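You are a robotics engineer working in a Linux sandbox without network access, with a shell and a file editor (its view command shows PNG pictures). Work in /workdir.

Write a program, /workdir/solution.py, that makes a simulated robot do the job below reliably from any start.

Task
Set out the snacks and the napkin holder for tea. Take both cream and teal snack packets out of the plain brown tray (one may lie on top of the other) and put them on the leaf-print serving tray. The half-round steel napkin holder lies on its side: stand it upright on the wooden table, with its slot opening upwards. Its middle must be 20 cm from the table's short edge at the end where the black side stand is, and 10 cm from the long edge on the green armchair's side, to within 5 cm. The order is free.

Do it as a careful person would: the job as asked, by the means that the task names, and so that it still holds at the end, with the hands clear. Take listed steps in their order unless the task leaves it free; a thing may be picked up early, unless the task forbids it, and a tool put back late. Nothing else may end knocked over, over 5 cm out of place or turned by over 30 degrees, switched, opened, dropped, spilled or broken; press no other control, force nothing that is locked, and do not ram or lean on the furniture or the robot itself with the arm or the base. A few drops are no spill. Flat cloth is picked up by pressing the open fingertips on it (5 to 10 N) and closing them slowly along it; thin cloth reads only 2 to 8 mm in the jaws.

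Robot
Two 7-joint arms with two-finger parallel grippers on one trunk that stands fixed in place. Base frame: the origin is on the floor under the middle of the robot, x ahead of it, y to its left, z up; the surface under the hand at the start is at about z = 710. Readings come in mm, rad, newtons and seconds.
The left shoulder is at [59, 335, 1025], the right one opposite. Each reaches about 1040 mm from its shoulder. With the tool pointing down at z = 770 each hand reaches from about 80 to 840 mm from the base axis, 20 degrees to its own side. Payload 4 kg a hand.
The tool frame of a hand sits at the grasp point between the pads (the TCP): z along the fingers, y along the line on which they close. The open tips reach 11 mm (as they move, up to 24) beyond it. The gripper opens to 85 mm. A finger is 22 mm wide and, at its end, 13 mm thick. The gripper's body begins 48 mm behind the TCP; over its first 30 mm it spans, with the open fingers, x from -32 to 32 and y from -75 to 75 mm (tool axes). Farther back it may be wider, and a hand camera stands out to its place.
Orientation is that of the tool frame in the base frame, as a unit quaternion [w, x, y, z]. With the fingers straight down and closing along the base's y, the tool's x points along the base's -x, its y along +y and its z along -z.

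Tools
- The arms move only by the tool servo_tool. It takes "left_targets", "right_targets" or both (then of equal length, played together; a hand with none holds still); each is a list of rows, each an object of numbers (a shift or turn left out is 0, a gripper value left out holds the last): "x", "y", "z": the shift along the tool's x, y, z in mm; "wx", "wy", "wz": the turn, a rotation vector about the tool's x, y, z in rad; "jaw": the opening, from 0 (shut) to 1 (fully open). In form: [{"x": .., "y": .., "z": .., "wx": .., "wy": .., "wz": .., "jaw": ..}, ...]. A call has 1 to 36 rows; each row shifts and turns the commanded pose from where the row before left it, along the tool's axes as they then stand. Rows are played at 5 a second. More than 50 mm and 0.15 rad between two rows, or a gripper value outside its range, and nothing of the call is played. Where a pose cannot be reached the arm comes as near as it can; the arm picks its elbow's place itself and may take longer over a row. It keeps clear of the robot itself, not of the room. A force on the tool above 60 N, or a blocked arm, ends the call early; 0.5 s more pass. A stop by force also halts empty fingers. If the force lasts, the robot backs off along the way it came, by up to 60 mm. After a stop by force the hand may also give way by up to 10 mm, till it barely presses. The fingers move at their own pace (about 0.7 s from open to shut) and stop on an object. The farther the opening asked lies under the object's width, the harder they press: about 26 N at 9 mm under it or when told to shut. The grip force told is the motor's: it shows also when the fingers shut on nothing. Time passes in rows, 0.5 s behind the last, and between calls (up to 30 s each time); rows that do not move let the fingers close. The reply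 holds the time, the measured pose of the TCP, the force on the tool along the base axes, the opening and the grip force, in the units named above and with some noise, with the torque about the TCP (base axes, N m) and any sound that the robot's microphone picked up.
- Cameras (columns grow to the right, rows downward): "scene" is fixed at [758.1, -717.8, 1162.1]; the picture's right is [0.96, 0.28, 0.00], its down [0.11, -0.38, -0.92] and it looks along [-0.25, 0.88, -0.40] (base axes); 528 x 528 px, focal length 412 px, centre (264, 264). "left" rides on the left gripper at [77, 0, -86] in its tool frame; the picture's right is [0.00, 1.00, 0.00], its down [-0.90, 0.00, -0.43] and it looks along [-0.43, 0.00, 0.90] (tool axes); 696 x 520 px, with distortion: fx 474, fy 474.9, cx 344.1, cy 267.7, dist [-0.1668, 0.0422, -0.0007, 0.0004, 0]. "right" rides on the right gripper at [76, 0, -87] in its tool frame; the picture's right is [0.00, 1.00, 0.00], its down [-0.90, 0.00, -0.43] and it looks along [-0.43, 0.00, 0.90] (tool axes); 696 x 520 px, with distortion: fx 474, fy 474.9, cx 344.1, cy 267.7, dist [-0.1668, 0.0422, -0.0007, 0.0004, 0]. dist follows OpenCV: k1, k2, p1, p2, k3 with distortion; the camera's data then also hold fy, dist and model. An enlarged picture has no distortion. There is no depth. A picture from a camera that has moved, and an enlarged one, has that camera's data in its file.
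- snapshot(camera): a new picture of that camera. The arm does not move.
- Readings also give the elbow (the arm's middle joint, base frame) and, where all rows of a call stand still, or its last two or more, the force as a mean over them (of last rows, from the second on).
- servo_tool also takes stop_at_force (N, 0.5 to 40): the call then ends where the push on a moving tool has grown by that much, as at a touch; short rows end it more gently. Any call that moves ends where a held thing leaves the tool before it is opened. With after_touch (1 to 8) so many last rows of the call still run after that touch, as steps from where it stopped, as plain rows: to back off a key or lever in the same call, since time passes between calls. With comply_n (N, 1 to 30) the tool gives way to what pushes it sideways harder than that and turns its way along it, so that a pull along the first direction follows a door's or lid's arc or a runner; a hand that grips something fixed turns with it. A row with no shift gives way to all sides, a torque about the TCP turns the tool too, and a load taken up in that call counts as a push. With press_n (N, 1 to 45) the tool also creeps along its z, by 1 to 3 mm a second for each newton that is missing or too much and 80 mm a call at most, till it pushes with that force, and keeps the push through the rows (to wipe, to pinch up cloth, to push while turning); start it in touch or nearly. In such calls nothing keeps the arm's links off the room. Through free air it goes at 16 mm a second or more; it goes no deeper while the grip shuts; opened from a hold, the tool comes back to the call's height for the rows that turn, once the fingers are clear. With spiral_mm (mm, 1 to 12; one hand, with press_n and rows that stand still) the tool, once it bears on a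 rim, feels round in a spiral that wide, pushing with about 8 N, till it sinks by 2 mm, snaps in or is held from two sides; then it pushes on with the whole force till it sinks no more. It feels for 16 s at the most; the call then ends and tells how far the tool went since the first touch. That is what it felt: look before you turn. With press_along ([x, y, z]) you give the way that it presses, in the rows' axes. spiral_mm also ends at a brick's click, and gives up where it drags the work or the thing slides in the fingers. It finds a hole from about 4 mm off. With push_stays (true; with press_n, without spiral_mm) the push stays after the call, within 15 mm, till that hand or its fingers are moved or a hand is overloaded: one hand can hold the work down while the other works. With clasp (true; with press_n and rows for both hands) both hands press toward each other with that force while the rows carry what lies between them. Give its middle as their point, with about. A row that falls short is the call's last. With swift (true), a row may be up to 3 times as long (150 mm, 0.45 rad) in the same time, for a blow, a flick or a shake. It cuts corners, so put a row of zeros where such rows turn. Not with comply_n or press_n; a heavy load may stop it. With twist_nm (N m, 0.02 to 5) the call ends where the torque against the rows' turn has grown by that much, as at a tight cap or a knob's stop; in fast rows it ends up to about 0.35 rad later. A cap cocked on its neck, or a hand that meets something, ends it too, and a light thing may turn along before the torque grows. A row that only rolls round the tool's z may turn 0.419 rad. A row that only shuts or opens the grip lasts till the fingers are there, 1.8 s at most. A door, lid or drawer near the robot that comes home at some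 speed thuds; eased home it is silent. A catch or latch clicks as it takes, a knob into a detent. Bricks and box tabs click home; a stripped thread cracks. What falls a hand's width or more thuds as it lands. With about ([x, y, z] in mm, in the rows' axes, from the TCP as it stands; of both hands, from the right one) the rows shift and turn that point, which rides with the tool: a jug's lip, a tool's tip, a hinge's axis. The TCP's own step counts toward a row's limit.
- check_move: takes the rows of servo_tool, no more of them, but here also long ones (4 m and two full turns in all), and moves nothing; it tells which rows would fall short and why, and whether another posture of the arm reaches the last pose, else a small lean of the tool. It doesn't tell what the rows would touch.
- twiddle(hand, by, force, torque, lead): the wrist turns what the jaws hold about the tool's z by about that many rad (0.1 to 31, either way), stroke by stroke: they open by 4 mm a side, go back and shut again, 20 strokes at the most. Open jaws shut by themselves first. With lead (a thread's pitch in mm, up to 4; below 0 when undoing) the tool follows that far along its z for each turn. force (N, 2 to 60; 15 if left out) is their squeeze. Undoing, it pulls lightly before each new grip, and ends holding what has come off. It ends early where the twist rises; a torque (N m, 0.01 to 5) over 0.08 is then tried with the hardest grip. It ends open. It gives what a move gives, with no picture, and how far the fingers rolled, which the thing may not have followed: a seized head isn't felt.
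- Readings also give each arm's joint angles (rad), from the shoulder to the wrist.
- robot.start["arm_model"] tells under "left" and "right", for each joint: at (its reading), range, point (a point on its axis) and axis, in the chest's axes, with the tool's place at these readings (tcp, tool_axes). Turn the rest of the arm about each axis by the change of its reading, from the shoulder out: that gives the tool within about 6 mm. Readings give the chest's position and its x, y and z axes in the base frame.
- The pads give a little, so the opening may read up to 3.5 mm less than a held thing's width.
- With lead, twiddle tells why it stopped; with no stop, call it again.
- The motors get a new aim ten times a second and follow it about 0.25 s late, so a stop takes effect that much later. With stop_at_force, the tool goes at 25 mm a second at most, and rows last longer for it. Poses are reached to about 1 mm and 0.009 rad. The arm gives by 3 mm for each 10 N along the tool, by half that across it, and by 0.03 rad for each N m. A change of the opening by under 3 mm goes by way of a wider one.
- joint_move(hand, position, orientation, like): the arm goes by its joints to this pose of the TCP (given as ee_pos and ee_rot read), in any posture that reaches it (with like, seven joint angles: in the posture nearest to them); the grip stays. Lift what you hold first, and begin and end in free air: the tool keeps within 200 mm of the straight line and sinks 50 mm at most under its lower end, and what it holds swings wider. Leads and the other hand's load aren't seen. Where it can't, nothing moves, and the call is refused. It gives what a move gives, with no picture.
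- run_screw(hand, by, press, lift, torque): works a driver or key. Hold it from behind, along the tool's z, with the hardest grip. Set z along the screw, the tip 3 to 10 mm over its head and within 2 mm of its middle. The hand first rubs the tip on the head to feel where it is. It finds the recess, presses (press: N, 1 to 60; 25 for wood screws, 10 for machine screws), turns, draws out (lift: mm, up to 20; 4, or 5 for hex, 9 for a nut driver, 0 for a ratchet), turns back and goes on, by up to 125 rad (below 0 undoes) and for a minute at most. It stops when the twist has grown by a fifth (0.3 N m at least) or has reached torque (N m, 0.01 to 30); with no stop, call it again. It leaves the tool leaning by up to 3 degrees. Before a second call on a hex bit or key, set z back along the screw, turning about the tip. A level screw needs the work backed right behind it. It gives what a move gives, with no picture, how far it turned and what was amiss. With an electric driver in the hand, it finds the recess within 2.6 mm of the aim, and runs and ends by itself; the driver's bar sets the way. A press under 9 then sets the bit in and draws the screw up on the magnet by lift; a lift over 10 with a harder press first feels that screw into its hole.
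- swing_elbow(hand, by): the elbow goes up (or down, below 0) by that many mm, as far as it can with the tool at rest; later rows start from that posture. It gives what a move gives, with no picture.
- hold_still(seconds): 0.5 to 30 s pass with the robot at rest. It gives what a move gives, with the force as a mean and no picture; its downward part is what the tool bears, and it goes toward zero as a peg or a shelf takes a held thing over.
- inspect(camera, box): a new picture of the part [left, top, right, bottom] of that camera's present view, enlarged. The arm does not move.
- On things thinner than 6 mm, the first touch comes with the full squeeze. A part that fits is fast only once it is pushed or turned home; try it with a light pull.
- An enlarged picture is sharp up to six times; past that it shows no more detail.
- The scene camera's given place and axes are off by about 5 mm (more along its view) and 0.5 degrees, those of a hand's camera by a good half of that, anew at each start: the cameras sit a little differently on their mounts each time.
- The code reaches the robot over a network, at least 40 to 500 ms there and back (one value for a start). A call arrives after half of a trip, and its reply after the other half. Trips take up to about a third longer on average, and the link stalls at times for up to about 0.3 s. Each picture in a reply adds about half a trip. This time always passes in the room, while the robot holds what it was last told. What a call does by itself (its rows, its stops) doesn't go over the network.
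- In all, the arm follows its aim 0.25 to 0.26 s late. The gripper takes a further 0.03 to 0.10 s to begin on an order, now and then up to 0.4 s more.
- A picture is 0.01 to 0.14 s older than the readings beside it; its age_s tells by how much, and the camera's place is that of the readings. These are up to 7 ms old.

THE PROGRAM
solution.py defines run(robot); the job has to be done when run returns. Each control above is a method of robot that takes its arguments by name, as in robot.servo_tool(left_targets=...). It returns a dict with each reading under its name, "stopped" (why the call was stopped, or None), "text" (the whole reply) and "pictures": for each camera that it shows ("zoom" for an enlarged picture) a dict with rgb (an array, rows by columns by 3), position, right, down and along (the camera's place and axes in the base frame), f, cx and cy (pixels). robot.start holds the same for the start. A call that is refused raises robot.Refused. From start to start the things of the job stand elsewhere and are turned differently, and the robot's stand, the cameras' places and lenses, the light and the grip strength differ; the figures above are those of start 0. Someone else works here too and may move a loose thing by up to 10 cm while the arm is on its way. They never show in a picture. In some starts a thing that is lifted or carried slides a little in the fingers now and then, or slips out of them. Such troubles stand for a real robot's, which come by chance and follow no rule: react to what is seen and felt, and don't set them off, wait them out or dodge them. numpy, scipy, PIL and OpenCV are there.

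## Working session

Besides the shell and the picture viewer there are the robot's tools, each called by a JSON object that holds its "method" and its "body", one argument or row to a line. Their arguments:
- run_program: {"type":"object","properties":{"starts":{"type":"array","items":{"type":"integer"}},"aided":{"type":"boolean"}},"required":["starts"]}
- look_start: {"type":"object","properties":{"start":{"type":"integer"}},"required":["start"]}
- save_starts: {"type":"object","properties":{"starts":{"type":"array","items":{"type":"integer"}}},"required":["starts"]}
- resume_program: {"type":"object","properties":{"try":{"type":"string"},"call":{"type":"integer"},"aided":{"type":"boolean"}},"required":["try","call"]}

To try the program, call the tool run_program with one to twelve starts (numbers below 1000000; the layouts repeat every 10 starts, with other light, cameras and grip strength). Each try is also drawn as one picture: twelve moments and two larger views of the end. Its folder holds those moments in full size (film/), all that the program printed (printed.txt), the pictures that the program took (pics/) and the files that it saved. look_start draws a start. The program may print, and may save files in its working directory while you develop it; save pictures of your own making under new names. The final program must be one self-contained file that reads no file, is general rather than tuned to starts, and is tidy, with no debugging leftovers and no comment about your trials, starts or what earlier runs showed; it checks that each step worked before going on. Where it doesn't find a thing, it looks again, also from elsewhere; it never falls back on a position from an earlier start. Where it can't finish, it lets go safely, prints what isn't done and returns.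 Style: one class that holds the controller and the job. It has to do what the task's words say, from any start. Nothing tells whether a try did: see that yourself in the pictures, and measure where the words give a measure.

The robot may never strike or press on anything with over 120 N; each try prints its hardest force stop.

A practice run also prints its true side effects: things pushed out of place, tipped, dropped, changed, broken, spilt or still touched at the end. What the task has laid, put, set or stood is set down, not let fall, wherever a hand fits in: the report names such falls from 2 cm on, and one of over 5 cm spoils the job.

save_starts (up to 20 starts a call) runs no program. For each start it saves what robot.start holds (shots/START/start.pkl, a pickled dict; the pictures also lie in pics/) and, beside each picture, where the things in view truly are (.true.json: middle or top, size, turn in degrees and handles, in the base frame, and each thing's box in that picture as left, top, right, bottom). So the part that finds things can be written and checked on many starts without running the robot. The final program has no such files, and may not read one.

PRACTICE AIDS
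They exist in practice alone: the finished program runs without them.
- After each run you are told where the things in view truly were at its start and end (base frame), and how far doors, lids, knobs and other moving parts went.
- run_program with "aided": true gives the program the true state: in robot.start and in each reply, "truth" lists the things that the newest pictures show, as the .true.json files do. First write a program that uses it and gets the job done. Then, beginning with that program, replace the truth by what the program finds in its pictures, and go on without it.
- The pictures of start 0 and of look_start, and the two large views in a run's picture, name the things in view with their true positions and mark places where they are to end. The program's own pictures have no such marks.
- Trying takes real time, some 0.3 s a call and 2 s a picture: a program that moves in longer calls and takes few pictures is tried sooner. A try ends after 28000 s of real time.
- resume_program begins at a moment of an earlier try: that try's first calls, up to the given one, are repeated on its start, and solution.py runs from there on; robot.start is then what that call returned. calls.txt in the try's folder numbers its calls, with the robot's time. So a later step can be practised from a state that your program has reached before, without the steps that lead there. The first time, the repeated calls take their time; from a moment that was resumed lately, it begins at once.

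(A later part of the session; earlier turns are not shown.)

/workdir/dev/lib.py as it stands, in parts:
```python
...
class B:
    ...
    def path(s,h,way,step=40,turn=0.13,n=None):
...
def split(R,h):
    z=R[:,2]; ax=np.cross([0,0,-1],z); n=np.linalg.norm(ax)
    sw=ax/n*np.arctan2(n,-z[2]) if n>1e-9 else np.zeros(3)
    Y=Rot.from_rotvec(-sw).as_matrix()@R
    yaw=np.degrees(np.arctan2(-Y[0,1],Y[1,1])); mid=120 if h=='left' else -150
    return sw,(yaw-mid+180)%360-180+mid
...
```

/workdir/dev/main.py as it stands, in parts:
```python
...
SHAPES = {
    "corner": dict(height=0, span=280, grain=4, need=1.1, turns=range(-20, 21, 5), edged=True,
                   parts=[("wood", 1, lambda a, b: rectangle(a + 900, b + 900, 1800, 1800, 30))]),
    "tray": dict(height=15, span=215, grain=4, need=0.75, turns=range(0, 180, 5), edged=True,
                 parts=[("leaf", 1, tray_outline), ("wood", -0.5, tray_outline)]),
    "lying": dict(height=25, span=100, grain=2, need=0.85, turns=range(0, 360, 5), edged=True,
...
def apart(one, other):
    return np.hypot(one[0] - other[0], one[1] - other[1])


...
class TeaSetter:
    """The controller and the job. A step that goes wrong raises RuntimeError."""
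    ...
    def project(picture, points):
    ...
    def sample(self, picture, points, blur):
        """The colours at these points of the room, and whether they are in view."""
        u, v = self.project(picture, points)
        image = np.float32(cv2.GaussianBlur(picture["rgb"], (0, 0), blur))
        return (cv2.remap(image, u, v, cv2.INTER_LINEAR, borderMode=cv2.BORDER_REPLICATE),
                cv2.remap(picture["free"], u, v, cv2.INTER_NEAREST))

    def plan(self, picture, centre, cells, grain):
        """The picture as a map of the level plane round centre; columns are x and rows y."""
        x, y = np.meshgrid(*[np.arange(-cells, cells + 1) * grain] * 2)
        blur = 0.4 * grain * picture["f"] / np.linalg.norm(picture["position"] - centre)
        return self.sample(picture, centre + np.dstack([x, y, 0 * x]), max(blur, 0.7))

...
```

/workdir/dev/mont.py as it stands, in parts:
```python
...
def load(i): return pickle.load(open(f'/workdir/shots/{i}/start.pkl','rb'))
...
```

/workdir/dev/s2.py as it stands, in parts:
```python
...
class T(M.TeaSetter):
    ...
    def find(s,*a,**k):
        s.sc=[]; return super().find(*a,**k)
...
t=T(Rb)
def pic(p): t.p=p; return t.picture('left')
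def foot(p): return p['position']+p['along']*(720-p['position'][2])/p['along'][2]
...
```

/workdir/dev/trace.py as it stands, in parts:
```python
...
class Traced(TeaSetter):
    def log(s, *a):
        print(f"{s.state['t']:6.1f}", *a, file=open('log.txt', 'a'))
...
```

```bash
cd /workdir/dev; cat s5.py; echo ------; cat ds.py; echo ------; cat s2.py; echo -----; cat f1.py; echo -----; cat fault.py; echo ----; cat trace.py; ls ../runs
```

```text
from s2 import *
import cv2
ims=[]
for f in sys.argv[1:]:
    f,_,c=f.partition('@')
    p=pickle.load(open(f,'rb')); q=pic(p)
    c=A(*map(float,c.split(',')),735) if c else M.at_height(foot(p),735)
    im,seen=t.plan(q,c,80,2.5); L=t.layers(q,c,80,2.5)
    mk=np.dstack([L['teal']>0,L['cream']>0,L['leaf']>0])*np.array([255,160,120])
    ims.append(np.hstack([(255*(im[...,::-1]/255)**.7),mk]))
while len(ims)%2: ims.append(ims[0]*0)
cv2.imwrite('v.png',cv2.resize(np.uint8(np.vstack([np.hstack(ims[i:i+2]) for i in range(0,len(ims),2)])),None,fx=2,fy=2))
------
from s2 import *
import re,os
def dataset():
    D=[]
    for f,p in load('01[0-4]*/*near*.pkl')+load('01[24]*/*slip.pkl'):
        if p.get('tcp') is None or not p.get('truth') or (p.get('op') or 85)<80: continue
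        D.append((f,[x['centre'] for x in p['truth'] if x['name']=='snack packet']))
    for d in sorted(glob.glob('/workdir/runs/01[35]_start*')):
        T=None; seen=set()
        for l in open(d+'/log.txt'):
            if ' truth ' in l:
                T=[(x[1] if isinstance(x[1],list) else x[1:4]) for x in eval(l.split('truth')[1]) if x[0][:4]=='snac']
            m=re.search(r'find (\d+) packet',l)
            if m and m[1] not in seen and int(m[1])<50:
                seen.add(m[1]); D.append((f'{d}/x{int(m[1]):02d}.pkl',T))
    for d in sorted(glob.glob('/workdir/runs/016_start*')):
        n=int(re.findall(r'find (\d+) packet',open(d+'/log.txt').read())[-1]) if '68' not in d else 19
        D.append((f'{d}/x{n:02d}.pkl',END[int(d[-2:])]))
    D+=[(f'/workdir/runs/016_start68/x{n}.pkl',END[68]) for n in (21,22)]
    return D
END={60:[(511,-139),(368,-145)],61:[(326,-372),(318,-242)],62:[(370,-261),(395,-130)],63:[(602,-114),(460,-125)],64:[(421,-347),(375,-225)],65:[(313,-512),(311,-390)],66:[(342,-402),(370,-276)],67:[(433,-224),(422,-95)],68:[(381,-215),(394,-81)],69:[(357,-406),(336,-274)],70:[(492,-139),(362,-142)],71:[(341,-374),(326,-250)]}
R=M.rectangle
VARS={'c25':[('teal',1,lambda a,b:R(a,b+33,128,26)),('cream',.25,lambda a,b:R(a,b-15,128,70))],'c2s':[('teal',1,lambda a,b:R(a,b+33,110,26)),('cream',.25,lambda a,b:R(a,b-15,120,70))],
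'c35':[("teal",1,lambda a,b:R(a,b+33,128,26)),("cream",.35,lambda a,b:R(a,b-15,128,70))],
 'mix3':[("teal",.8,lambda a,b:R(a,b+33,128,26)),("teal",.25,lambda a,b:R(a,b+33,56,26)),("cream",.4,lambda a,b:R(a,b-15,128,70))],
 'old':M.SHAPES['packet']['parts'],
 'mix':[("teal",.4,lambda a,b:R(a,b+33,128,26)),("teal",.6,lambda a,b:R(a,b+33,50,26)),("cream",.6,lambda a,b:R(a,b-15,128,70))],
 'mix2':[("teal",.4,lambda a,b:R(a,b+33,128,26)),("teal",.6,lambda a,b:R(a,b+33,50,26)),("cream",.4,lambda a,b:R(a,b-15,128,70)),("cream",.3,lambda a,b:R(a,b-15,85,64))],
}
if __name__=='__main__':
  D=dataset(); print(len(D)); M.SHAPES['packet']['need']=0.22
  for v in sys.argv[1:]:
    M.SHAPES['packet']['parts']=VARS[v]; pos=[];neg=[]
    for f,T in D:
        p=pickle.load(open(f,'rb')); q=pic(p)
        if q['along'][2]>-0.85 or '010_start32' in f: continue
        r=t.find(q,'packet',foot(p),300,most=3)
        def vis(c):
            u,w=t.project(q,np.array([[c[0]+dx,c[1]+dy,730.] for dx in(-45,45) for dy in(-45,45)])); 
            return all(0<=a<696 and 0<=b<520 and q['free'][int(b),int(a)] for a,b in zip(u,w)) and M.apart(c,foot(p))<250
        score=lambda m: [t.sc[2*i] for i,x in enumerate(r) if x[0] is m][0]
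        for m,a in r:
            if not any(M.apart(m,c)<55 for c in T): neg.append((round(score(m),2),f[14:],m[:2].round().tolist()))
        T2=[c for c in T if (len(c)<3 or c[2]<765) and not any(o is not c and M.apart(o,c)<60 and o[2]>c[2] for o in T)]
        for c in T2:
            if vis(c):
                h=[m for m,a in r if M.apart(m,c)<55]; pos.append((round(score(h[0]),2) if h else 0,round(M.apart(h[0],c)) if h else 99,f[14:]))
    pos.sort(); neg.sort(reverse=True); e=np.array([x[1] for x in pos])
    print(v,len(pos),'err pct',np.percentile(e,[50,90,98,100]),'\n low',[(float(a),b,c[4:-4]) for a,b,c in pos[:10]],'\n neg',[(float(a),b[4:-4],c) for a,b,c in neg[:16]],flush=True)
------
import sys,time,glob,pickle
from vis import load,tr
from lib import *
import main as M
class Rb: start={}
class T(M.TeaSetter):
    def scan(s,*a):
        r=super().scan(*a); s.sc.append(float(r[0].max())); return r
    def find(s,*a,**k):
        s.sc=[]; return super().find(*a,**k)
    def call(s,c,**k): return {'pictures':{k['camera']:s.p}}
    def pose(s,h): return s.p['tcp'] if 'tcp' in s.p else s.p['tool']
t=T(Rb)
def pic(p): t.p=p; return t.picture('left')
def foot(p): return p['position']+p['along']*(720-p['position'][2])/p['along'][2]
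if __name__=='__main__':
  for f,p in load('009*/*survey.pkl')+load('009*/*corner.pkl')+load('009*/*_tray.pkl'):
    if p['tcp'] is None: continue
    q=pic(p); out=[]
    for n in M.SHAPES:
        t0=time.time(); r=t.find(q,n,foot(p)); out.append(f"{n} {t.sc[0]:.2f} {[(m[:2].round().tolist(),float(a)) for m,a in r]} {time.time()-t0:.1f}s")
    print(f[14:],*out,sep=' | '); print('     ',[(x['name'][:5],x['centre'][:2],x.get('yaw')) for x in p['truth'] if x['name'][:4] in ('napk','snac','leaf')])
-----
FAULTS = {240 + i: [('Hm', 120 - 12 * i), ('Hm', 110 - 12 * ((i + 5) % 12)), [('Hh', 60), ('Hh', 20), ('Hr', 120), ('Hr', 65), ('Hh', 100), ('Hr', 170)][i % 6]] for i in range(12)}
-----

# ---- fault injection: open the fingers once at a chosen place of a carry
def _edge(s, q): return (q - s.corner[0]) @ direction(s.corner[1] + 90)
def _cond(s, kind, v, q, hand):
    if kind in ('Py', 'Hy'): return hand == 'left' and _edge(s, q) < v
    if kind == 'Pm': return hand == 'left' and _edge(s, q) < v and _edge(s, s.pose(hand)[0]) > 115
    if kind == 'Hm': return _edge(s, q) < v and _edge(s, s.pose(hand)[0]) > v
    if kind == 'Pl': return q[2] > v
    if kind == 'Pt': return tray_outline(*s.on_tray(q)) < v
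    if kind == 'Hh': return hand == 'left' and apart(q, HANDOVER) < v
    if kind == 'Hr': return hand == 'right' and apart(q, s.table_point(100, 200)) < v
class Faulty(Traced):
    def follow(s, hand, way, touch=None):
        import inspect
        while s.faults and s.faults[0][0] == 'Hm' and s.holds(hand) and s.load.thing == 'holder' and _edge(s, s.pose(hand)[0]) < -50: s.faults.pop(0)
        f = s.faults[0] if s.faults else None
        names = [x.function for x in inspect.stack(0)]
        if f and f[0] != 'Pw' and s.load and s.load.hand == hand and not touch and ('serve' if f[0][0] == 'P' else 'carry') in names and ('pinch' not in names or f[0] == 'Pl') and 'set_down' not in names:
            fine, last = [], s.pose(hand)[0]
            for i, (q, Q, o) in enumerate(way):
                for k in np.linspace(0.1, 1, 10):
                    if _cond(s, *f, last + (q - last) * k, hand):
                        s.faults.pop(0); w = s.state[hand + '_opening']
                        if f[0][1] == 'm':
                            s.log('FAULT', f)
                            try: super().follow(hand, way[:i] + [(a, b, 45 if f[0] == 'Pm' else 85) for a, b, _ in way[i:i + 3]])
                            except RuntimeError: pass
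                            s.load = None
                            s.faults[:0] = [('Pw', 0)] * (f[0] == 'Pm'); raise RuntimeError('injected slip')
                        super().follow(hand, way[:i] + [(last + (q - last) * k, Q, o)])
                        s.log('FAULT', f)
                        s.robot.servo_tool(**{hand + '_targets': [{'jaw': min(1, (w + 40) / 85)}, {'z': 0.}, {'z': 0.}]})
                        s.call('servo_tool', **{hand + '_targets': [{'jaw': min(1, w / 85 + .1)}]})
                        s.load = None
                        if f[0] == 'Pl' and s.faults and s.faults[0] == 'next': s.faults[0] = ('Pw', 0)
                        raise RuntimeError('injected slip')
                last = q
        return super().follow(hand, way, touch)
    def set_down(s, *a, **k):
        super().set_down(*a, **k)
        if s.faults and s.faults[0][0] == 'Pw': s.faults.pop(0)
    def work(s):
        s.faults = list(FAULTS.get(START, []))
        if s.faults and s.faults[0][0][0] == 'P': print('served', s.persist(s.packet_step, 12))
        elif s.faults and all(f[0][0] == 'H' for f in s.faults) and START in SHORT: print('stood', s.persist(s.holder_step, 10))
        else: super().work()
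SHORT = ()
def run(robot):
    Faulty(robot).work()
----


# ---- development harness
import os, re, pickle, time
START = int((re.findall(r'start(\d+)', os.getcwd()) or [0])[0])
np.set_printoptions(precision=0, suppress=True, linewidth=200)
class Traced(TeaSetter):
    def log(s, *a):
        print(f"{s.state['t']:6.1f}", *a, file=open('log.txt', 'a'))
    def call(s, control, **kw):
        r = super().call(control, **kw); L = s.state
        h = kw.get('hand') or kw.get('camera') or ('right' if 'right_targets' in kw else 'left')
        if control == 'hold_still': s.log('   weight', r['left_mean force'][2], r['right_mean force'][2])
        if control != 'snapshot':
            import inspect
            who = '<'.join(f.function for f in inspect.stack(0)[1:5] if f.function not in ('follow', 'call'))
            s.log(h[0], who if control != 'hold_still' else 'still ' + str(L['left_force']), s.pose(h)[0], 'F', L[h+'_force'], 'M%.2f' % np.linalg.norm(L[h+'_moment']), 'o', L[h+'_opening'], 'g', L[h+'_grasp_force'], 'el', np.array(L[h+'_elbow']), (r['stopped'] or '')[15:70])
        elif r.get('truth'):
            s.log('   truth', [(t['name'][:4], *map(int, t['centre']), t.get('yaw')) for t in r['truth'] if t['name'][:4] in ('snac', 'napk', 'leaf')])
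        return r
    def picture(s, hand):
        p = super().picture(hand); s.np = getattr(s, 'np', 0) + 1; p['n'] = s.np
        pickle.dump(p, open(f'x{s.np:02d}.pkl', 'wb')); cv2.imwrite(f'x{s.np:02d}.png', p['rgb'][..., ::-1]); return p
    def scan(s, *a):
        r = super().scan(*a); s.sc.append(float(r[0].max())); return r
    def find(s, picture, name, *a, **k):
        s.sc = []; r = super().find(picture, name, *a, **k)
        s.log('   find', picture['n'], name, [round(x, 2) for x in s.sc], [(m.round().tolist(), float(t)) for m, t in r]); return r
    def camera_offset(s, *a):
        r = super().camera_offset(*a); s.log('   offset', r); return r
    def rim_score(s, *a):
        r = super().rim_score(*a); s.last_score = r.max(); return r
    def fit_holder(s, P, m0, a0, *a):
        try:
            m, ax = super().fit_holder(P, m0, a0, *a)
        except RuntimeError:
            s.log('   fit', [p['n'] for p in P], 'FAILED %.2f' % s.last_score); raise
        s.log('   fit', [p['n'] for p in P], '%.2f' % s.last_score, m.round(1).tolist(), Rotation.from_matrix(ax).as_euler('ZYX', degrees=True).round(1).tolist(), 'from', m0.round().tolist(), round(bearing(a0[:, 0])))
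        return m, ax
    def let_go(s):
        s.log('LET GO'); return super().let_go()
def run(robot):
    Traced(robot).work()
002_start0
003_start0
004_start0
005_start0
006_start0
007_start3
007_start5
008_start3
008_start5
009_start10
009_start11
009_start12
009_start14
009_start16
009_start3
010_start24
010_start25
010_start26
010_start27
010_start28
010_start29
010_start30
010_start31
010_start32
010_start33
010_start34
010_start35
011_start36
011_start37
011_start38
011_start39
011_start40
011_start41
011_start42
011_start43
011_start44
011_start45
011_start46
011_start47
012_start48
012_start49
012_start50
012_start51
012_start52
012_start53
012_start54
012_start55
012_start56
012_start57
012_start58
012_start59
013_start0
013_start11
013_start3
013_start5
014_start24
014_start25
014_start26
014_start27
014_start28
014_start29
014_start30
014_start31
014_start32
014_start33
014_start34
014_start35
015_start0
015_start11
015_start12
015_start14
015_start16
015_start25
015_start27
015_start28
015_start29
015_start3
015_start35
015_start5
016_start60
016_start61
016_start62
016_start63
016_start64
016_start65
016_start66
016_start67
016_start68
016_start69
016_start70
016_start71
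017_start100
017_start101
017_start102
017_start103
017_start104
017_start105
017_start106
017_start107
017_start108
017_start109
017_start110
017_start111
018_start120
018_start121
018_start122
018_start123
018_start124
018_start125
018_start127
018_start128
018_start129
018_start130
018_start133
018_start143
019_start150
019_start151
019_start152
019_start153
019_start154
019_start155
019_start157
019_start158
019_start159
019_start163
019_start173
020_start180
020_start181
020_start182
020_start183
020_start184
020_start185
020_start186
020_start187
020_start188
020_start189
020_start190
020_start191
021_start200
021_start201
021_start202
021_start203
021_start204
021_start205
021_start206
021_start207
021_start208
021_start209
021_start210
021_start211
022_start220
022_start221
022_start222
022_start223
022_start224
022_start225
022_start226
022_start227
022_start228
022_start229
022_start230
022_start231
023_start1000
023_start1001
023_start1002
023_start1003
023_start1004
023_start1005
023_start1006
023_start1007
023_start1008
023_start1009
023_start1010
023_start1011
024_start2012
024_start2013
024_start2014
024_start2015
024_start2016
024_start2017
024_start2018
024_start2019
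024_start2020
024_start2021
024_start2022
024_start2023
025_start240
025_start241
025_start242
025_start243
025_start244
025_start245
025_start246
025_start247
025_start248
025_start249
025_start250
025_start251
```

```bash
cd /workdir/dev; grep -n "find\|truth" ../runs/025_start250/log.txt | head -50; python3 s5.py ../runs/025_start250/x09.pkl@415,-160 ../runs/025_start250/x10.pkl
```

```text
2:   8.0    truth [('snac', 661, 178, 742, 89.0), ('snac', 661, 177, 723, 90.0), ('napk', 621, 304, 725, 39.0)]
3:   8.0    find 1 corner [1.58, 1.66, 1.24] [([984.0, 46.0, 710.0], -1.0)]
5:  13.9    truth [('snac', 661, 178, 742, 89.0), ('snac', 661, 177, 723, 90.0), ('napk', 621, 304, 725, 39.0), ('leaf', 436, -147, 718, -179.0)]
6:  13.9    find 2 tray [1.1, 1.31] [([439.0, -148.0, 725.0], 1.0)]
8:  17.5    truth [('snac', 661, 178, 742, 89.0), ('snac', 661, 177, 723, 90.0), ('napk', 621, 304, 725, 39.0), ('leaf', 436, -147, 718, -179.0)]
9:  17.5    find 3 tray [1.11, 1.28] [([439.0, -146.0, 725.0], 2.0)]
10:  17.5    find 3 packet [0.16] []
11:  28.4 l travel<look<find_packet<packet_step [ 588.  255. 1089.] F [-0.3, -0.1, 0.8] M0.05 o 85.1 g 0.2 el [ 152.  324. 1436.] 
12:  28.4    truth [('snac', 661, 178, 742, 89.0), ('snac', 661, 177, 723, 90.0), ('napk', 621, 304, 725, 39.0), ('leaf', 436, -147, 718, -179.0)]
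13:  28.4    find 4 packet [1.06, 1.1, 0.18] [([664.0, 177.0, 735.0], -1.0)]
16:  39.4    truth [('snac', 661, 178, 742, 89.0), ('snac', 661, 177, 723, 90.0), ('napk', 621, 304, 725, 39.0)]
17:  39.4    find 5 packet [1.0, 1.01, 0.21] [([659.0, 174.0, 735.0], -1.0)]
19:  42.0    truth [('snac', 661, 178, 742, 89.0), ('snac', 661, 177, 723, 90.0), ('napk', 621, 304, 725, 39.0), ('leaf', 436, -147, 718, -179.0)]
20:  42.0    find 6 packet [0.99, 0.91, 0.25] [([657.0, 174.0, 735.0], -1.0)]
30:  62.2    truth [('snac', 656, -16, 786, None), ('snac', 661, 177, 723, None), ('napk', 621, 304, 725, 39.0), ('leaf', 436, -147, 718, -179.0)]
31:  62.2    find 7 tray [0.98, 1.13] [([436.0, -150.0, 725.0], 1.0)]
33:  66.4    truth [('snac', 377, -146, 768, None), ('snac', 661, 177, 723, None), ('napk', 621, 304, 725, 39.0), ('leaf', 436, -147, 718, -179.0)]
34:  66.4    find 8 tray [0.92, 1.06] [([436.0, -150.0, 725.0], 1.0)]
42:  85.1    truth [('snac', 415, -140, 726, None), ('snac', 661, 177, 723, None), ('napk', 621, 304, 725, 39.0), ('leaf', 436, -147, 718, -179.0)]
43:  85.1    find 9 tray [1.06, 1.21] [([439.0, -145.0, 725.0], 2.0)]
44:  85.1    find 9 packet [0.65, 0.66, 0.18] [([410.0, -203.0, 735.0], 181.0)]
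45:  85.1    truth [('snac', 415, -140, 726, None), ('snac', 661, 177, 723, None), ('napk', 621, 304, 725, 39.0), ('leaf', 436, -147, 718, -179.0)]
46:  85.1    find 10 packet [1.16, 1.19, 0.17] [([662.0, 180.0, 735.0], -1.0)]
49:  98.1    truth [('snac', 415, -140, 726, None), ('snac', 661, 177, 723, None), ('napk', 621, 304, 725, 39.0)]
50:  98.1    find 11 packet [1.16, 1.18, 0.17] [([665.0, 175.0, 735.0], -1.0)]
52: 100.6    truth [('snac', 415, -140, 726, None), ('snac', 661, 177, 723, None), ('napk', 621, 304, 725, 39.0)]
53: 100.6    find 12 packet [1.16, 1.11, 0.13] [([666.0, 175.0, 735.0], -1.0)]
66: 132.5    truth [('snac', 415, -140, 726, None), ('snac', 659, -16, 787, None), ('napk', 621, 304, 725, 39.0), ('leaf', 436, -147, 718, -179.0)]
67: 132.5    find 13 tray [1.01, 1.12] [([436.0, -150.0, 725.0], 1.0)]
69: 136.5    truth [('snac', 368, -165, 724, None), ('snac', 377, -143, 768, None), ('napk', 621, 304, 725, 39.0), ('leaf', 436, -147, 718, -179.0)]
70: 136.5    find 14 tray [0.91, 1.0] [([436.0, -150.0, 725.0], 1.0)]
78: 155.2    truth [('snac', 345, -165, 722, None), ('snac', 368, -145, 739, None), ('napk', 621, 304, 725, 39.0), ('leaf', 436, -147, 718, -179.0)]
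79: 155.2    find 15 tray [1.01, 1.14] [([439.0, -147.0, 725.0], 2.0)]
80: 155.2    find 15 packet [0.73, 0.77, 0.2] [([344.0, -152.0, 735.0], 9.0)]
81: 155.2    truth [('snac', 345, -165, 722, None), ('snac', 368, -145, 739, None), ('napk', 621, 304, 725, 39.0), ('leaf', 436, -147, 718, -179.0)]
82: 155.2    find 16 packet [0.17] []
83: 160.8 r travel<look<find_packet<packet_step [ 533.  -37. 1089.] F [-0.3, 0.3, -0.3] M0.04 o 84.9 g 0.0 el [ 157. -279. 1430.] 
84: 160.8    truth [('snac', 345, -165, 722, None), ('snac', 368, -145, 739, None), ('napk', 621, 304, 725, 39.0), ('leaf', 436, -147, 718, -179.0)]
85: 160.8    find 17 packet [0.2] []
86: 164.3 r travel<look<find_packet<packet_step [ 388. -303. 1089.] F [-0.2, -0.5, 0.1] M0.02 o 84.9 g 0.0 el [ -52. -344. 1432.] 
87: 164.3    truth [('snac', 345, -165, 722, None), ('snac', 368, -145, 739, None), ('napk', 621, 304, 725, 39.0), ('leaf', 436, -147, 718, -179.0)]
88: 164.3    find 18 packet [0.22] []
89: 169.8 r travel<look<find_packet<packet_step [ 767. -110. 1089.] F [0.0, 0.1, -0.6] M0.05 o 84.9 g 0.0 el [ 346. -250. 1323.] 
90: 169.8    truth [('snac', 345, -165, 722, None), ('snac', 368, -145, 739, None), ('napk', 621, 304, 725, 39.0)]
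91: 169.8    find 19 packet [0.17] []
92: 173.5 r travel<look<find_packet<packet_step [ 688. -435. 1089.] F [0.7, -0.2, 0.3] M0.04 o 84.9 g 0.0 el [ 246. -367. 1399.] 
93: 173.5    truth [('snac', 345, -165, 722, None), ('snac', 368, -145, 739, None), ('napk', 621, 304, 725, 39.0)]
94: 173.5    find 20 packet [0.18] []
95: 177.4 r travel<look<find_packet<packet_step [ 354. -560. 1090.] F [-0.5, 0.3, -0.3] M0.06 o 84.9 g 0.0 el [   2. -298. 1441.] 
96: 177.4    truth [('snac', 345, -165, 722, None), ('snac', 368, -145, 739, None), ('napk', 621, 304, 725, 39.0)]
```

View /workdir/dev/v.png

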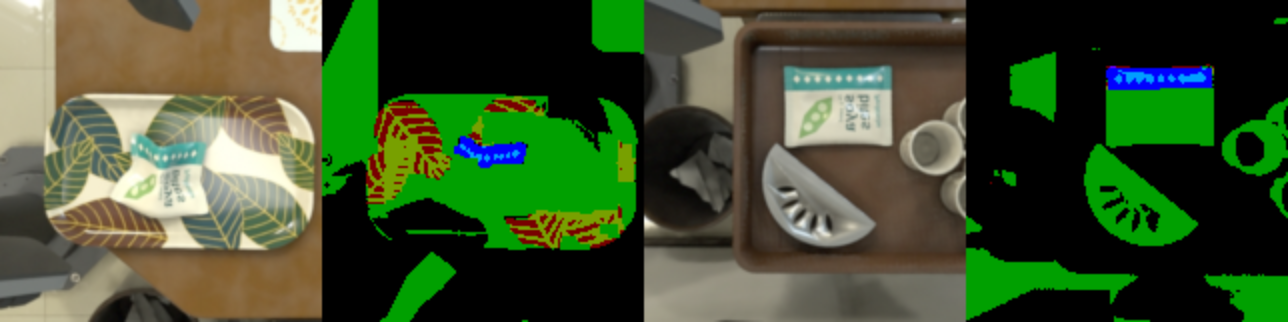

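```bash
cd /workdir/dev; nproc; cat > ds2.py <<'EOF'
"""Packet detector on every top view with known truth, with variants of the cream layer."""
import os
os.environ['OMP_NUM_THREADS']='1'
from s2 import *
import re,cv2,ds
cv2.setNumThreads(1)
from multiprocessing import Pool
def dataset():
    D=ds.dataset()
    for d in sorted(glob.glob('/workdir/runs/01[789]_start*')+glob.glob('/workdir/runs/02[0125]_start*')):
        T=None; seen=set()
        for l in open(d+'/log.txt'):
            if ' truth ' in l:
                T=[x[1:4] for x in eval(l.split('truth')[1]) if x[0][:4]=='snac']
                leaf=[x[1:4] for x in eval(l.split('truth')[1]) if x[0][:4]=='leaf']
            m=re.search(r'find (\d+) packet',l)
            if m and T and m[1] not in seen and any(c[1]<90 for c in T):
                seen.add(m[1]); D.append((f'{d}/x{int(m[1]):02d}.pkl',T))
    return D
base=M.TeaSetter.layers
def variant(name):
    def layers(s,picture,centre,cells,grain):
        L=base(s,picture,centre,cells,grain)
        if name=='old': return L
        image,seen=s.plan(picture,centre,cells,grain)
        tone=np.log(image+4); red,blue,light=tone[...,0]-tone[...,1],tone[...,2]-tone[...,1],image[...,1]
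        k,win=name.split('_')[1:3]
        br=cv2.dilate(light*seen,np.ones((int(float(win)/grain),)*2,np.uint8))
        L['cream']=np.float32((((red>-0.5)&(red<0.2)&(light>np.maximum(75,float(k)*br)))-0.5)*seen)
        return L
    return layers
def one(a):
    v,f,T=a
    T_.layers=variant(v)
    if v!='old': M.SHAPES['packet']['parts'][1]=('cream',float(v.split('_')[3]),M.SHAPES['packet']['parts'][1][2])
    else: M.SHAPES['packet']['parts'][1]=('cream',W0,M.SHAPES['packet']['parts'][1][2])
    M.SHAPES['packet']['need']=0.25
    pos=[];neg=[]
    p=pickle.load(open(f,'rb')); q=pic(p)
    if q['along'][2]>-0.85 or '010_start32' in f: return pos,neg
    r=t.find(q,'packet',foot(p),300,most=3)
    def vis(c):
        u,w=t.project(q,np.array([[c[0]+dx,c[1]+dy,730.] for dx in(-45,45) for dy in(-45,45)]))
        return all(0<=a<696 and 0<=b<520 and q['free'][int(b),int(a)] for a,b in zip(u,w)) and M.apart(c,foot(p))<250
    score=lambda m: [t.sc[2*i+1] for i,x in enumerate(r) if x[0] is m][0]
    for m,a in r:
        if not any(M.apart(m,c)<45 for c in T): neg.append((round(score(m),2),f[14:],m[:2].round().tolist(),round(min([M.apart(m,c) for c in T]+[999]))))
    T2=[c for c in T if (len(c)<3 or c[2]<765) and not any(o is not c and M.apart(o,c)<60 and len(c)>2 and o[2]>c[2] for o in T)]
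    for c in T2:
        if vis(c):
            h=[m for m,a in r if M.apart(m,c)<45]; pos.append((round(score(h[0]),2) if h else 0,round(M.apart(h[0],c)) if h else 99,f[14:]))
    return pos,neg
T_=T; W0=M.SHAPES['packet']['parts'][1][1]
if __name__=='__main__':
    D=dataset(); print(len(D),flush=True)
    if os.path.exists('hard.txt') and os.environ.get('HARD'):
        H=set(open('hard.txt').read().split()); D=[d for d in D if d[0][14:] in H]; print(len(D))
    with Pool(os.cpu_count()) as P:
        for v in sys.argv[1:]:
            R=P.map(one,[(v,f,T) for f,T in D],4); pos=sorted(sum((r[0] for r in R),[])); neg=sorted(sum((r[1] for r in R),[]),reverse=True)
            pickle.dump((pos,neg),open(f'ds2_{v}.pk','wb')); e=np.array([x[1] for x in pos])
            print(v,len(pos),'err pct',np.percentile(e,[50,90,98,100]),'missed',sum(x[0]<.36 for x in pos),'false',sum(x[0]>=.36 for x in neg),'\n low',[(float(a),b,c[:3]+c[9:-4]) for a,b,c in pos[:22]],'\n neg',[(float(a),b[:3]+b[9:-4],c,d) for a,b,c,d in neg[:26]],flush=True)
EOF
time timeout 570 python3 -c "
import ds2; print(len(ds2.dataset()))"
```

```text
2
1500
real	0m1.954s
user	0m1.398s
sys	0m0.250s
```

```bash
cd /workdir/dev; time python3 ds2.py old > ds2_old.txt 2>&1; cat ds2_old.txt
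```

```text
1500
old 1286 err pct [ 6. 30. 99. 99.] missed 116 false 23 
 low [(0.0, 99, '01138/x06_p_near'), (0.0, 99, '017102/x18'), (0.0, 99, '017102/x19'), (0.0, 99, '017102/x28'), (0.0, 99, '017102/x29'), (0.0, 99, '017102/x40'), (0.0, 99, '017102/x41'), (0.0, 99, '017102/x50'), (0.0, 99, '017102/x51'), (0.0, 99, '017102/x60'), (0.0, 99, '017102/x61'), (0.0, 99, '017102/x70'), (0.0, 99, '017102/x71'), (0.0, 99, '017102/x80'), (0.0, 99, '017102/x81'), (0.0, 99, '017102/x89'), (0.0, 99, '017102/x90'), (0.0, 99, '017102/x98'), (0.0, 99, '017102/x99'), (0.0, 99, '020183/x23'), (0.0, 99, '020183/x25'), (0.0, 99, '020183/x31')] 
 neg [(0.81, '0153/x09', [659.0, 103.0], 74), (0.8, '020191/x09', [608.0, 99.0], 55), (0.76, '020186/x29', [364.0, -444.0], 66), (0.65, '025250/x09', [409.0, -203.0], 63), (0.63, '020191/x07', [581.0, -21.0], 76), (0.61, '021210/x61', [566.0, -57.0], 83), (0.6, '021208/x16', [370.0, -279.0], 63), (0.58, '021210/x14', [619.0, 172.0], 46), (0.57, '0133/x42', [674.0, -86.0], 81), (0.56, '021207/x31', [453.0, -57.0], 58), (0.56, '0133/x34', [675.0, -86.0], 82), (0.55, '021207/x21', [453.0, -57.0], 58), (0.55, '0133/x26', [674.0, -86.0], 81), (0.49, '017110/x20', [477.0, -146.0], 54), (0.46, '021210/x31', [573.0, -57.0], 96), (0.42, '017107/x09', [647.0, 102.0], 77), (0.4, '022223/x20', [688.0, -58.0], 97), (0.4, '019173/x16', [683.0, -56.0], 99), (0.39, '019173/x31', [684.0, -56.0], 100), (0.39, '019163/x16', [684.0, -57.0], 105), (0.38, '021210/x81', [566.0, -58.0], 91), (0.38, '019153/x39', [626.0, -58.0], 69), (0.37, '017103/x22', [670.0, -58.0], 102), (0.35, '025250/x30', [404.0, -176.0], 80), (0.35, '020184/x17', [656.0, -23.0], 72), (0.35, '019153/x16', [625.0, -57.0], 70)]
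real	9m21.906s
user	16m44.075s
sys	0m38.072s
```

```bash
cd /workdir/dev; python3 - <<'EOF'
import pickle,collections
pos,neg=pickle.load(open('ds2_old.pk','rb'))
c=collections.defaultdict(list)
for s,e,f in pos:
    if s<.45: c[f.split('/')[0]].append((f.split('/')[1][1:-4],float(s)))
for k,v in c.items(): print(k,v[:9],len(v))
H=set()
for k,v in c.items():
    for n,s in v[:2]: H.add(f'{k}/x{n}.pkl')
for s,f,m,d in neg:
    if s>=.3: H.add(f)
import random; random.seed(1)
rest=[f for s,e,f in pos if .45<=s<.8]; print(len(rest), len(H))
H|=set(random.sample(rest,min(90,len(rest))))
open('hard.txt','w').write('\n'.join(H)); print(len(H))
EOF
python3 s5.py ../runs/015_start3/x09.pkl@659,103 ../runs/020_start191/x09.pkl@608,99 ../runs/020_start186/x29.pkl@364,-444 ../runs/020_start191/x07.pkl@581,-21 ../runs/021_start210/x61.pkl@566,-57 ../runs/021_start208/x16.pkl@370,-279 ../runs/021_start207/x31.pkl@453,-57 ../runs/017_start102/x18.pkl
```

```text
011_start38 [('06_p_near', 0.0)] 1
017_start102 [('18', 0.0), ('19', 0.0), ('28', 0.0), ('29', 0.0), ('40', 0.0), ('41', 0.0), ('50', 0.0), ('51', 0.0), ('60', 0.0)] 18
020_start183 [('23', 0.0), ('25', 0.0), ('31', 0.0), ('33', 0.0), ('39', 0.0), ('41', 0.0), ('47', 0.0), ('49', 0.0), ('55', 0.0)] 28
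020_start186 [('18', 0.0), ('24', 0.0), ('25', 0.0), ('34', 0.0), ('35', 0.0), ('44', 0.0), ('45', 0.0), ('54', 0.0), ('55', 0.0)] 31
021_start208 [('08', 0.0), ('14', 0.0), ('15', 0.0), ('16', 0.0), ('24', 0.0), ('25', 0.0), ('29', 0.0), ('30', 0.0), ('34', 0.0)] 25
021_start210 [('17', 0.0), ('21', 0.0), ('30', 0.0), ('33', 0.0), ('38', 0.0), ('39', 0.0), ('40', 0.0), ('43', 0.0), ('48', 0.0)] 22
025_start250 [('09', 0.0)] 1
020_start191 [('38', 0.31), ('23', 0.31), ('26', 0.31), ('29', 0.31), ('32', 0.31), ('41', 0.32), ('35', 0.32), ('17', 0.32), ('20', 0.32)] 9
011_start39 [('06_p_near', 0.32)] 1
020_start180 [('23', 0.39)] 1
017_start101 [('10', 0.4)] 1
020_start181 [('18', 0.4)] 1
016_start68 [('19', 0.43)] 1
020_start182 [('16', 0.43)] 1
025_start245 [('15', 0.44)] 1
017_start111 [('19', 0.44), ('13', 0.44)] 2
421 71
156
```

View /workdir/dev/v.png

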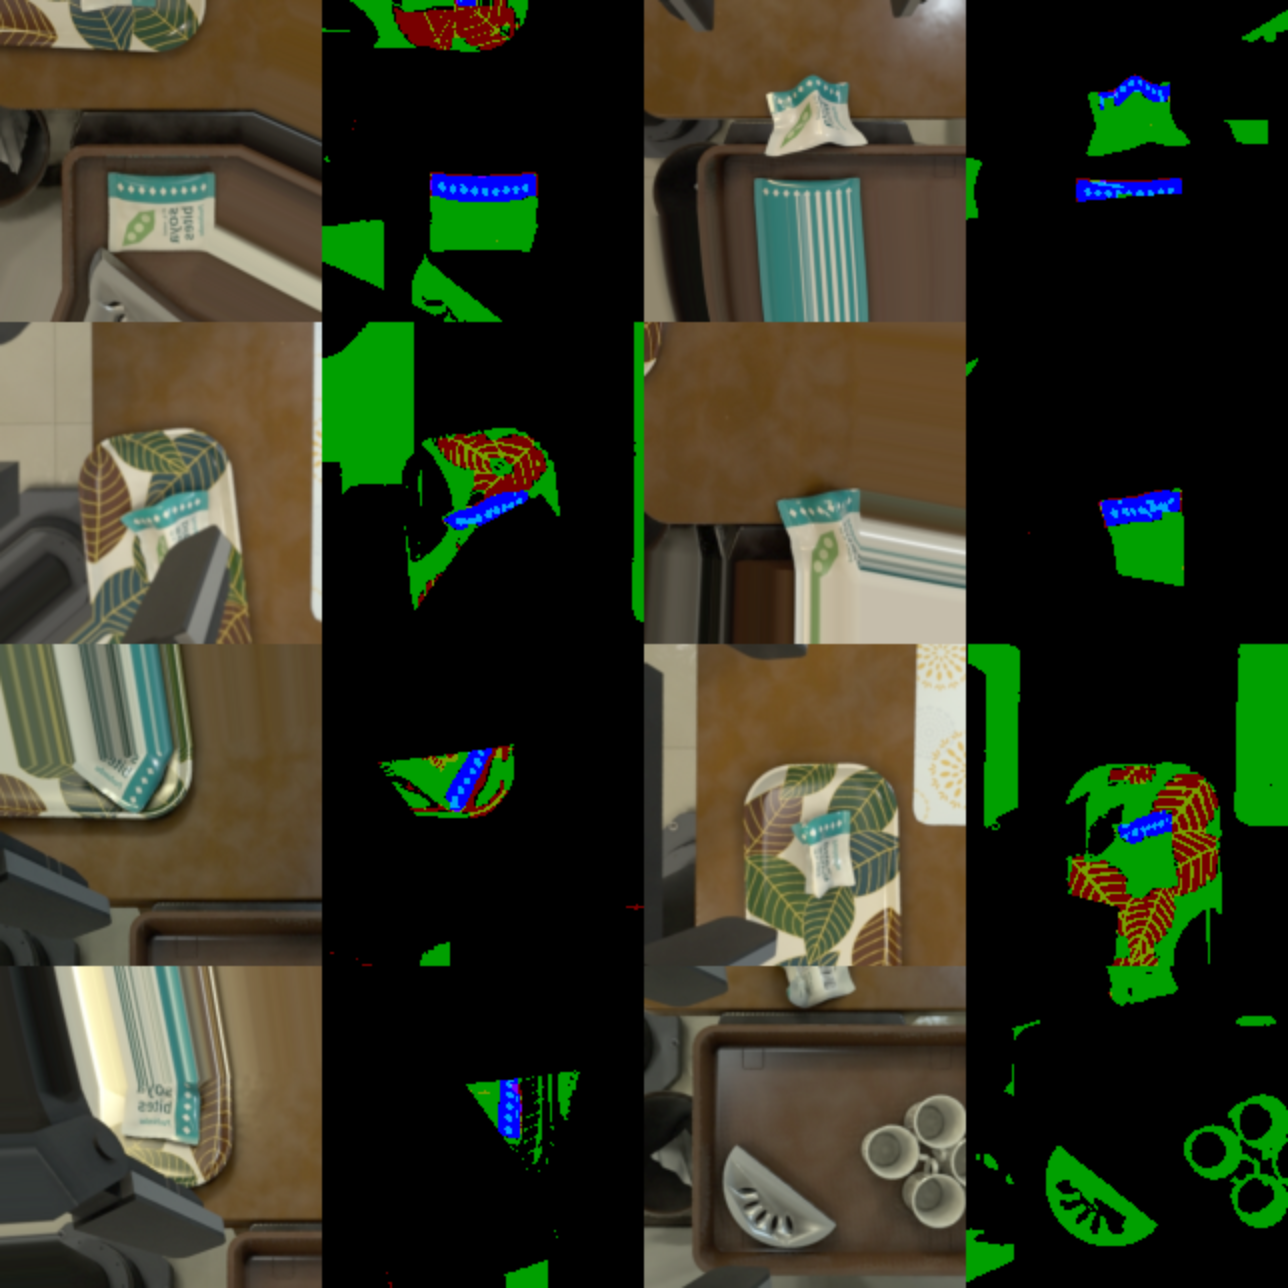

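```bash
cd /workdir/dev; time HARD=1 python3 ds2.py old r_0.7_50_0.3 r_0.75_100_0.3 r_0.75_100_0.45 r_0.8_70_0.45 2>&1 | cut -c1-1500
```

```text
1500
156
old 178 err pct [ 8. 99. 99. 99.] missed 26 false 23 
 low [(0.0, 99, '01138/x06_p_near'), (0.0, 99, '017102/x18'), (0.0, 99, '017102/x19'), (0.0, 99, '020183/x23'), (0.0, 99, '020183/x25'), (0.0, 99, '020183/x31'), (0.0, 99, '020183/x39'), (0.0, 99, '020183/x47'), (0.0, 99, '020183/x55'), (0.0, 99, '020183/x63'), (0.0, 99, '020183/x71'), (0.0, 99, '020183/x79'), (0.0, 99, '020183/x87'), (0.0, 99, '020186/x18'), (0.0, 99, '020186/x24'), (0.0, 99, '021208/x08'), (0.0, 99, '021208/x14'), (0.0, 99, '021208/x16'), (0.0, 99, '021208/x25'), (0.0, 99, '021210/x17'), (0.0, 99, '021210/x21'), (0.0, 99, '021210/x80')] 
 neg [(0.81, '0153/x09', [659.0, 103.0], 74), (0.8, '020191/x09', [608.0, 99.0], 55), (0.76, '020186/x29', [364.0, -444.0], 66), (0.65, '025250/x09', [409.0, -203.0], 63), (0.63, '020191/x07', [581.0, -21.0], 76), (0.61, '021210/x61', [566.0, -57.0], 83), (0.6, '021208/x16', [370.0, -279.0], 63), (0.58, '021210/x14', [619.0, 172.0], 46), (0.57, '0133/x42', [674.0, -86.0], 81), (0.56, '021207/x31', [453.0, -57.0], 58), (0.56, '0133/x34', [675.0, -86.0], 82), (0.55, '021207/x21', [453.0, -57.0], 58), (0.55, '0133/x26', [674.0, -86.0], 81), (0.49, '017110/x20', [477.0, -146.0], 54), (0.46, '021210/x31', [573.0, -57.0], 96), (0.42, '017107/x09', [647.0, 102.0], 77), (0.4, '022223/x20', [688.0, -58.0], 97), (0.4, '019173/x16', [683.0, -56.0], 99), (0.39, '019173/x31', [684.0, -56.0], 100), (0.39, '019163/x16', [684.0, -57.0], 105), (0.38, '021210/x81', [566.0, -58.0], 91), (0.38, '019153/x39', [626.0, -58.0], 69), (0.37, '017103/x22', [670.0, -58.0], 102), (0.35, '025250/x30', [404.0, -176.0], 80), (0.35, '020184/x17',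 [656.0, -23.0], 72), (0.35, '019153/x16', [625.0, -57.0], 70)]
r_0.7_50_0.3 178 err pct [ 8. 99. 99. 99.] missed 28 false 21 
 low [(0.0, 99, '01138/x06_p_near'), (0.0, 99, '01139/x06_p_near'), (0.0, 99, '017102/x18'), (0.0, 99, '017102/x19'), (0.0, 99, '020183/x23'), (0.0, 99, '020183/x25'), (0.0, 99, '020183/x31'), (0.0, 99, '020183/x39'), (0.0, 99, '020183/x47'), (0.0, 99, '020183/x55'), (0.0, 99, '020183/x63'), (0.0, 99, '020183/x71'), (0.0, 99, '020183/x79'), (0.0, 99, '020183/x87'), (0.0, 99, '020186/x18'), (0.0, 99, '020186/x24'), (0.0, 99, '021208/x08'), (0.0, 99, '021208/x14'), (0.0, 99, '021208/x25'), (0.0, 99, '021208/x74'), (0.0, 99, '021210/x17'), (0.0, 99, '021210/x21')] 
 neg [(0.81, '0153/x09', [660.0, 103.0], 74), (0.79, '020191/x09', [609.0, 101.0], 57), (0.73, '020186/x29', [362.0, -443.0], 66), (0.63, '020191/x07', [581.0, -21.0], 76), (0.59, '021210/x61', [566.0, -57.0], 83), (0.57, '021210/x14', [619.0, 172.0], 46), (0.55, '021207/x31', [453.0, -57.0], 58), (0.54, '021207/x21', [453.0, -54.0], 61), (0.5, '0133/x42', [674.0, -83.0], 83), (0.5, '0133/x26', [674.0, -82.0], 84), (0.49, '0133/x34', [675.0, -86.0], 82), (0.48, '017110/x20', [480.0, -146.0], 57), (0.47, '017110/x27', [477.0, -147.0], 54), (0.46, '017110/x18', [499.0, -148.0], 76), (0.44, '021210/x31', [573.0, -57.0], 96), (0.42, '017107/x09', [647.0, 102.0], 77), (0.41, '017110/x20', [360.0, -218.0], 78), (0.4, '021208/x74', [321.0, -71.0], 79), (0.38, '022223/x20', [688.0, -58.0], 97), (0.37, '021210/x81', [566.0, -58.0], 91), (0.36, '020184/x17', [657.0, -23.0], 72), (0.35, '019173/x31', [684.0, -56.0], 100), (0.35, '019173/x16', [683.0, -56.0], 99), (0.34, '019163/x16', [684.0, -57.0], 105), (0.33, '019153/x39', [626.0, -58.0], 69), (0.32, '020183/x87', [514.0, -178.0], 66)]
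r_0.75_100_0.3 178 err pct [ 9. 99. 99. 99.] missed 34 false 23 
 low [(0.0, 99, '01138/x06_p_near'), (0.0, 99, '01139/x06_p_near'), (0.0, 99, '0133/x21'), (0.0, 99, '01427/x08_near'), (0.0, 99, '017102/x18'), (0.0, 99, '017102/x19'), (0.0, 99, '017110/x27'), (0.0, 99, '017111/x19'), (0.0, 99, '020180/x23'), (0.0, 99, '020183/x23'), (0.0, 99, '020183/x25'), (0.0, 99, '020183/x31'), (0.0, 99, '020183/x39'), (0.0, 99, '020183/x47'), (0.0, 99, '020183/x55'), (0.0, 99, '020183/x63'), (0.0, 99, '020183/x71'), (0.0, 99, '020183/x79'), (0.0, 99, '020183/x87'), (0.0, 99, '020186/x18'), (0.0, 99, '020186/x24'), (0.0, 99, '021208/x08')] 
 neg [(0.81, '0153/x09', [660.0, 103.0], 74), (0.72, '020186/x29', [362.0, -443.0], 66), (0.68, '0133/x21', [677.0, -137.0], 67), (0.64, '020191/x07', [580.0, -20.0], 76), (0.59, '021210/x61', [565.0, -57.0], 83), (0.56, '01427/x08_near', [625.0, -52.0], 58), (0.55, '021207/x31', [453.0, -57.0], 58), (0.54, '021210/x14', [619.0, 172.0], 46), (0.53, '021207/x21', [453.0, -54.0], 61), (0.5, '017110/x18', [482.0, -149.0], 59), (0.49, '021210/x14', [714.0, 70.0], 66), (0.47, '0133/x42', [674.0, -82.0], 84), (0.47, '0133/x34', [674.0, -80.0], 85), (0.47, '0133/x26', [674.0, -81.0], 84), (0.44, '021210/x80', [597.0, -143.0], 68), (0.44, '017110/x20', [480.0, -146.0], 57), (0.43, '021210/x31', [573.0, -57.0], 96), (0.43, '017110/x27', [354.0, -205.0], 67), (0.42, '017107/x09', [647.0, 102.0], 77), (0.41, '017110/x27', [477.0, -147.0], 54), (0.37, '022223/x20', [688.0, -58.0], 97), (0.37, '021210/x81', [566.0, -58.0], 91), (0.36, '020184/x17', [656.0, -23.0], 72), (0.35, '019173/x16', [683.0, -56.0], 99), (0.34, '020180/x23', [526.0, -216.0], 51), (0.34, '019173/x31', [684.0, -56.0], 100)]
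r_0.75_100_0.45 178 err pct [ 9. 99. 99. 99.] missed 32 false 24 
 low [(0.0, 99, '01138/x06_p_near'), (0.0, 99, '01139/x06_p_near'), (0.0, 99, '0133/x21'), (0.0, 99, '01427/x08_near'), (0.0, 99, '017102/x18'), (0.0, 99, '017102/x19'), (0.0, 99, '017110/x27'), (0.0, 99, '020180/x23'), (0.0, 99, '020183/x23'), (0.0, 99, '020183/x25'), (0.0, 99, '020183/x31'), (0.0, 99, '020183/x39'), (0.0, 99, '020183/x47'), (0.0, 99, '020183/x55'), (0.0, 99, '020183/x63'), (0.0, 99, '020183/x71'), (0.0, 99, '020183/x79'), (0.0, 99, '020183/x87'), (0.0, 99, '020186/x18'), (0.0, 99, '020186/x24'), (0.0, 99, '021208/x08'), (0.0, 99, '021208/x14')] 
 neg [(0.69, '0133/x21', [677.0, -137.0], 67), (0.63, '020191/x07', [580.0, -20.0], 76), (0.59, '021210/x61', [565.0, -57.0], 83), (0.57, '01427/x08_near', [626.0, -52.0], 58), (0.56, '021207/x31', [453.0, -57.0], 58), (0.56, '017110/x18', [482.0, -149.0], 59), (0.55, '017110/x28', [483.0, -146.0], 60), (0.54, '021210/x14', [619.0, 172.0], 46), (0.54, '021207/x21', [453.0, -54.0], 61), (0.5, '021210/x14', [714.0, 70.0], 66), (0.49, '017110/x20', [480.0, -146.0], 57), (0.47, '0133/x42', [674.0, -81.0], 85), (0.47, '0133/x26', [674.0, -81.0], 84), (0.46, '0133/x34', [674.0, -79.0], 85), (0.45, '021210/x80', [597.0, -146.0], 68), (0.44, '021210/x31', [573.0, -57.0], 96), (0.43, '017110/x27', [477.0, -147.0], 54), (0.43, '017110/x27', [354.0, -205.0], 67), (0.42, '017107/x09', [647.0, 102.0], 77), (0.38, '022223/x20', [688.0, -58.0], 97), (0.37, '021210/x81', [566.0, -58.0], 91), (0.37, '020180/x23', [526.0, -216.0], 51), (0.36, '020184/x17', [657.0, -23.0], 72), (0.36, '019173/x16', [683.0, -56.0], 99), (0.35, '019173/x31', [684.0, -56.0], 100), (0.34, '020183/x87', [515.0, -179.0], 66)]
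r_0.8_70_0.45 178 err pct [ 9. 99. 99. 99.] missed 42 false 31 
 low [(0.0, 99, '01138/x06_p_near'), (0.0, 99, '01139/x06_p_near'), (0.0, 99, '0133/x21'), (0.0, 99, '01663/x19'), (0.0, 99, '01668/x19'), (0.0, 99, '017102/x18'), (0.0, 99, '017102/x19'), (0.0, 99, '017107/x12'), (0.0, 99, '017107/x18'), (0.0, 99, '017110/x27'), (0.0, 99, '017111/x13'), (0.0, 99, '017111/x19'), (0.0, 99, '020180/x23'), (0.0, 99, '020183/x23'), (0.0, 99, '020183/x25'), (0.0, 99, '020183/x31'), (0.0, 99, '020183/x39'), (0.0, 99, '020183/x47'), (0.0, 99, '020183/x55'), (0.0, 99, '020183/x63'), (0.0, 99, '020183/x71'), (0.0, 99, '020183/x79')] 
 neg [(0.81, '0153/x09', [660.0, 103.0], 74), (0.68, '017107/x18', [378.0, -92.0], 63), (0.68, '0133/x21', [677.0, -137.0], 67), (0.67, '017107/x12', [377.0, -94.0], 64), (0.63, '020191/x07', [580.0, -20.0], 76), (0.61, '01663/x19', [469.0, -193.0], 69), (0.59, '021210/x61', [565.0, -57.0], 83), (0.55, '021210/x14', [619.0, 172.0], 47), (0.55, '021207/x31', [453.0, -57.0], 58), (0.54, '021207/x21', [453.0, -54.0], 61), (0.54, '017110/x28', [501.0, -142.0], 79), (0.52, '021211/x26', [682.0, 103.0], 74), (0.51, '021208/x23', [323.0, -91.0], 75), (0.51, '017110/x18', [482.0, -149.0], 59), (0.5, '021210/x14', [714.0, 70.0], 66), (0.48, '021208/x32', [322.0, -81.0], 74), (0.47, '0133/x42', [674.0, -81.0], 85), (0.47, '0133/x26', [674.0, -81.0], 84), (0.46, '0133/x34', [674.0, -79.0], 85), (0.45, '021210/x80', [596.0, -152.0], 68), (0.45, '017110/x20', [481.0, -146.0], 58), (0.44, '017110/x27', [354.0, -204.0], 66), (0.43, '021210/x31', [573.0, -57.0], 96), (0.42, '021208/x63', [326.0, -91.0], 68), (0.42, '017107/x09', [647.0, 102.0], 77), (0.4, '021208/x74', [321.0, -70.0], 79)]
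real	6m28.058s
user	11m47.234s
sys	0m34.532s
```

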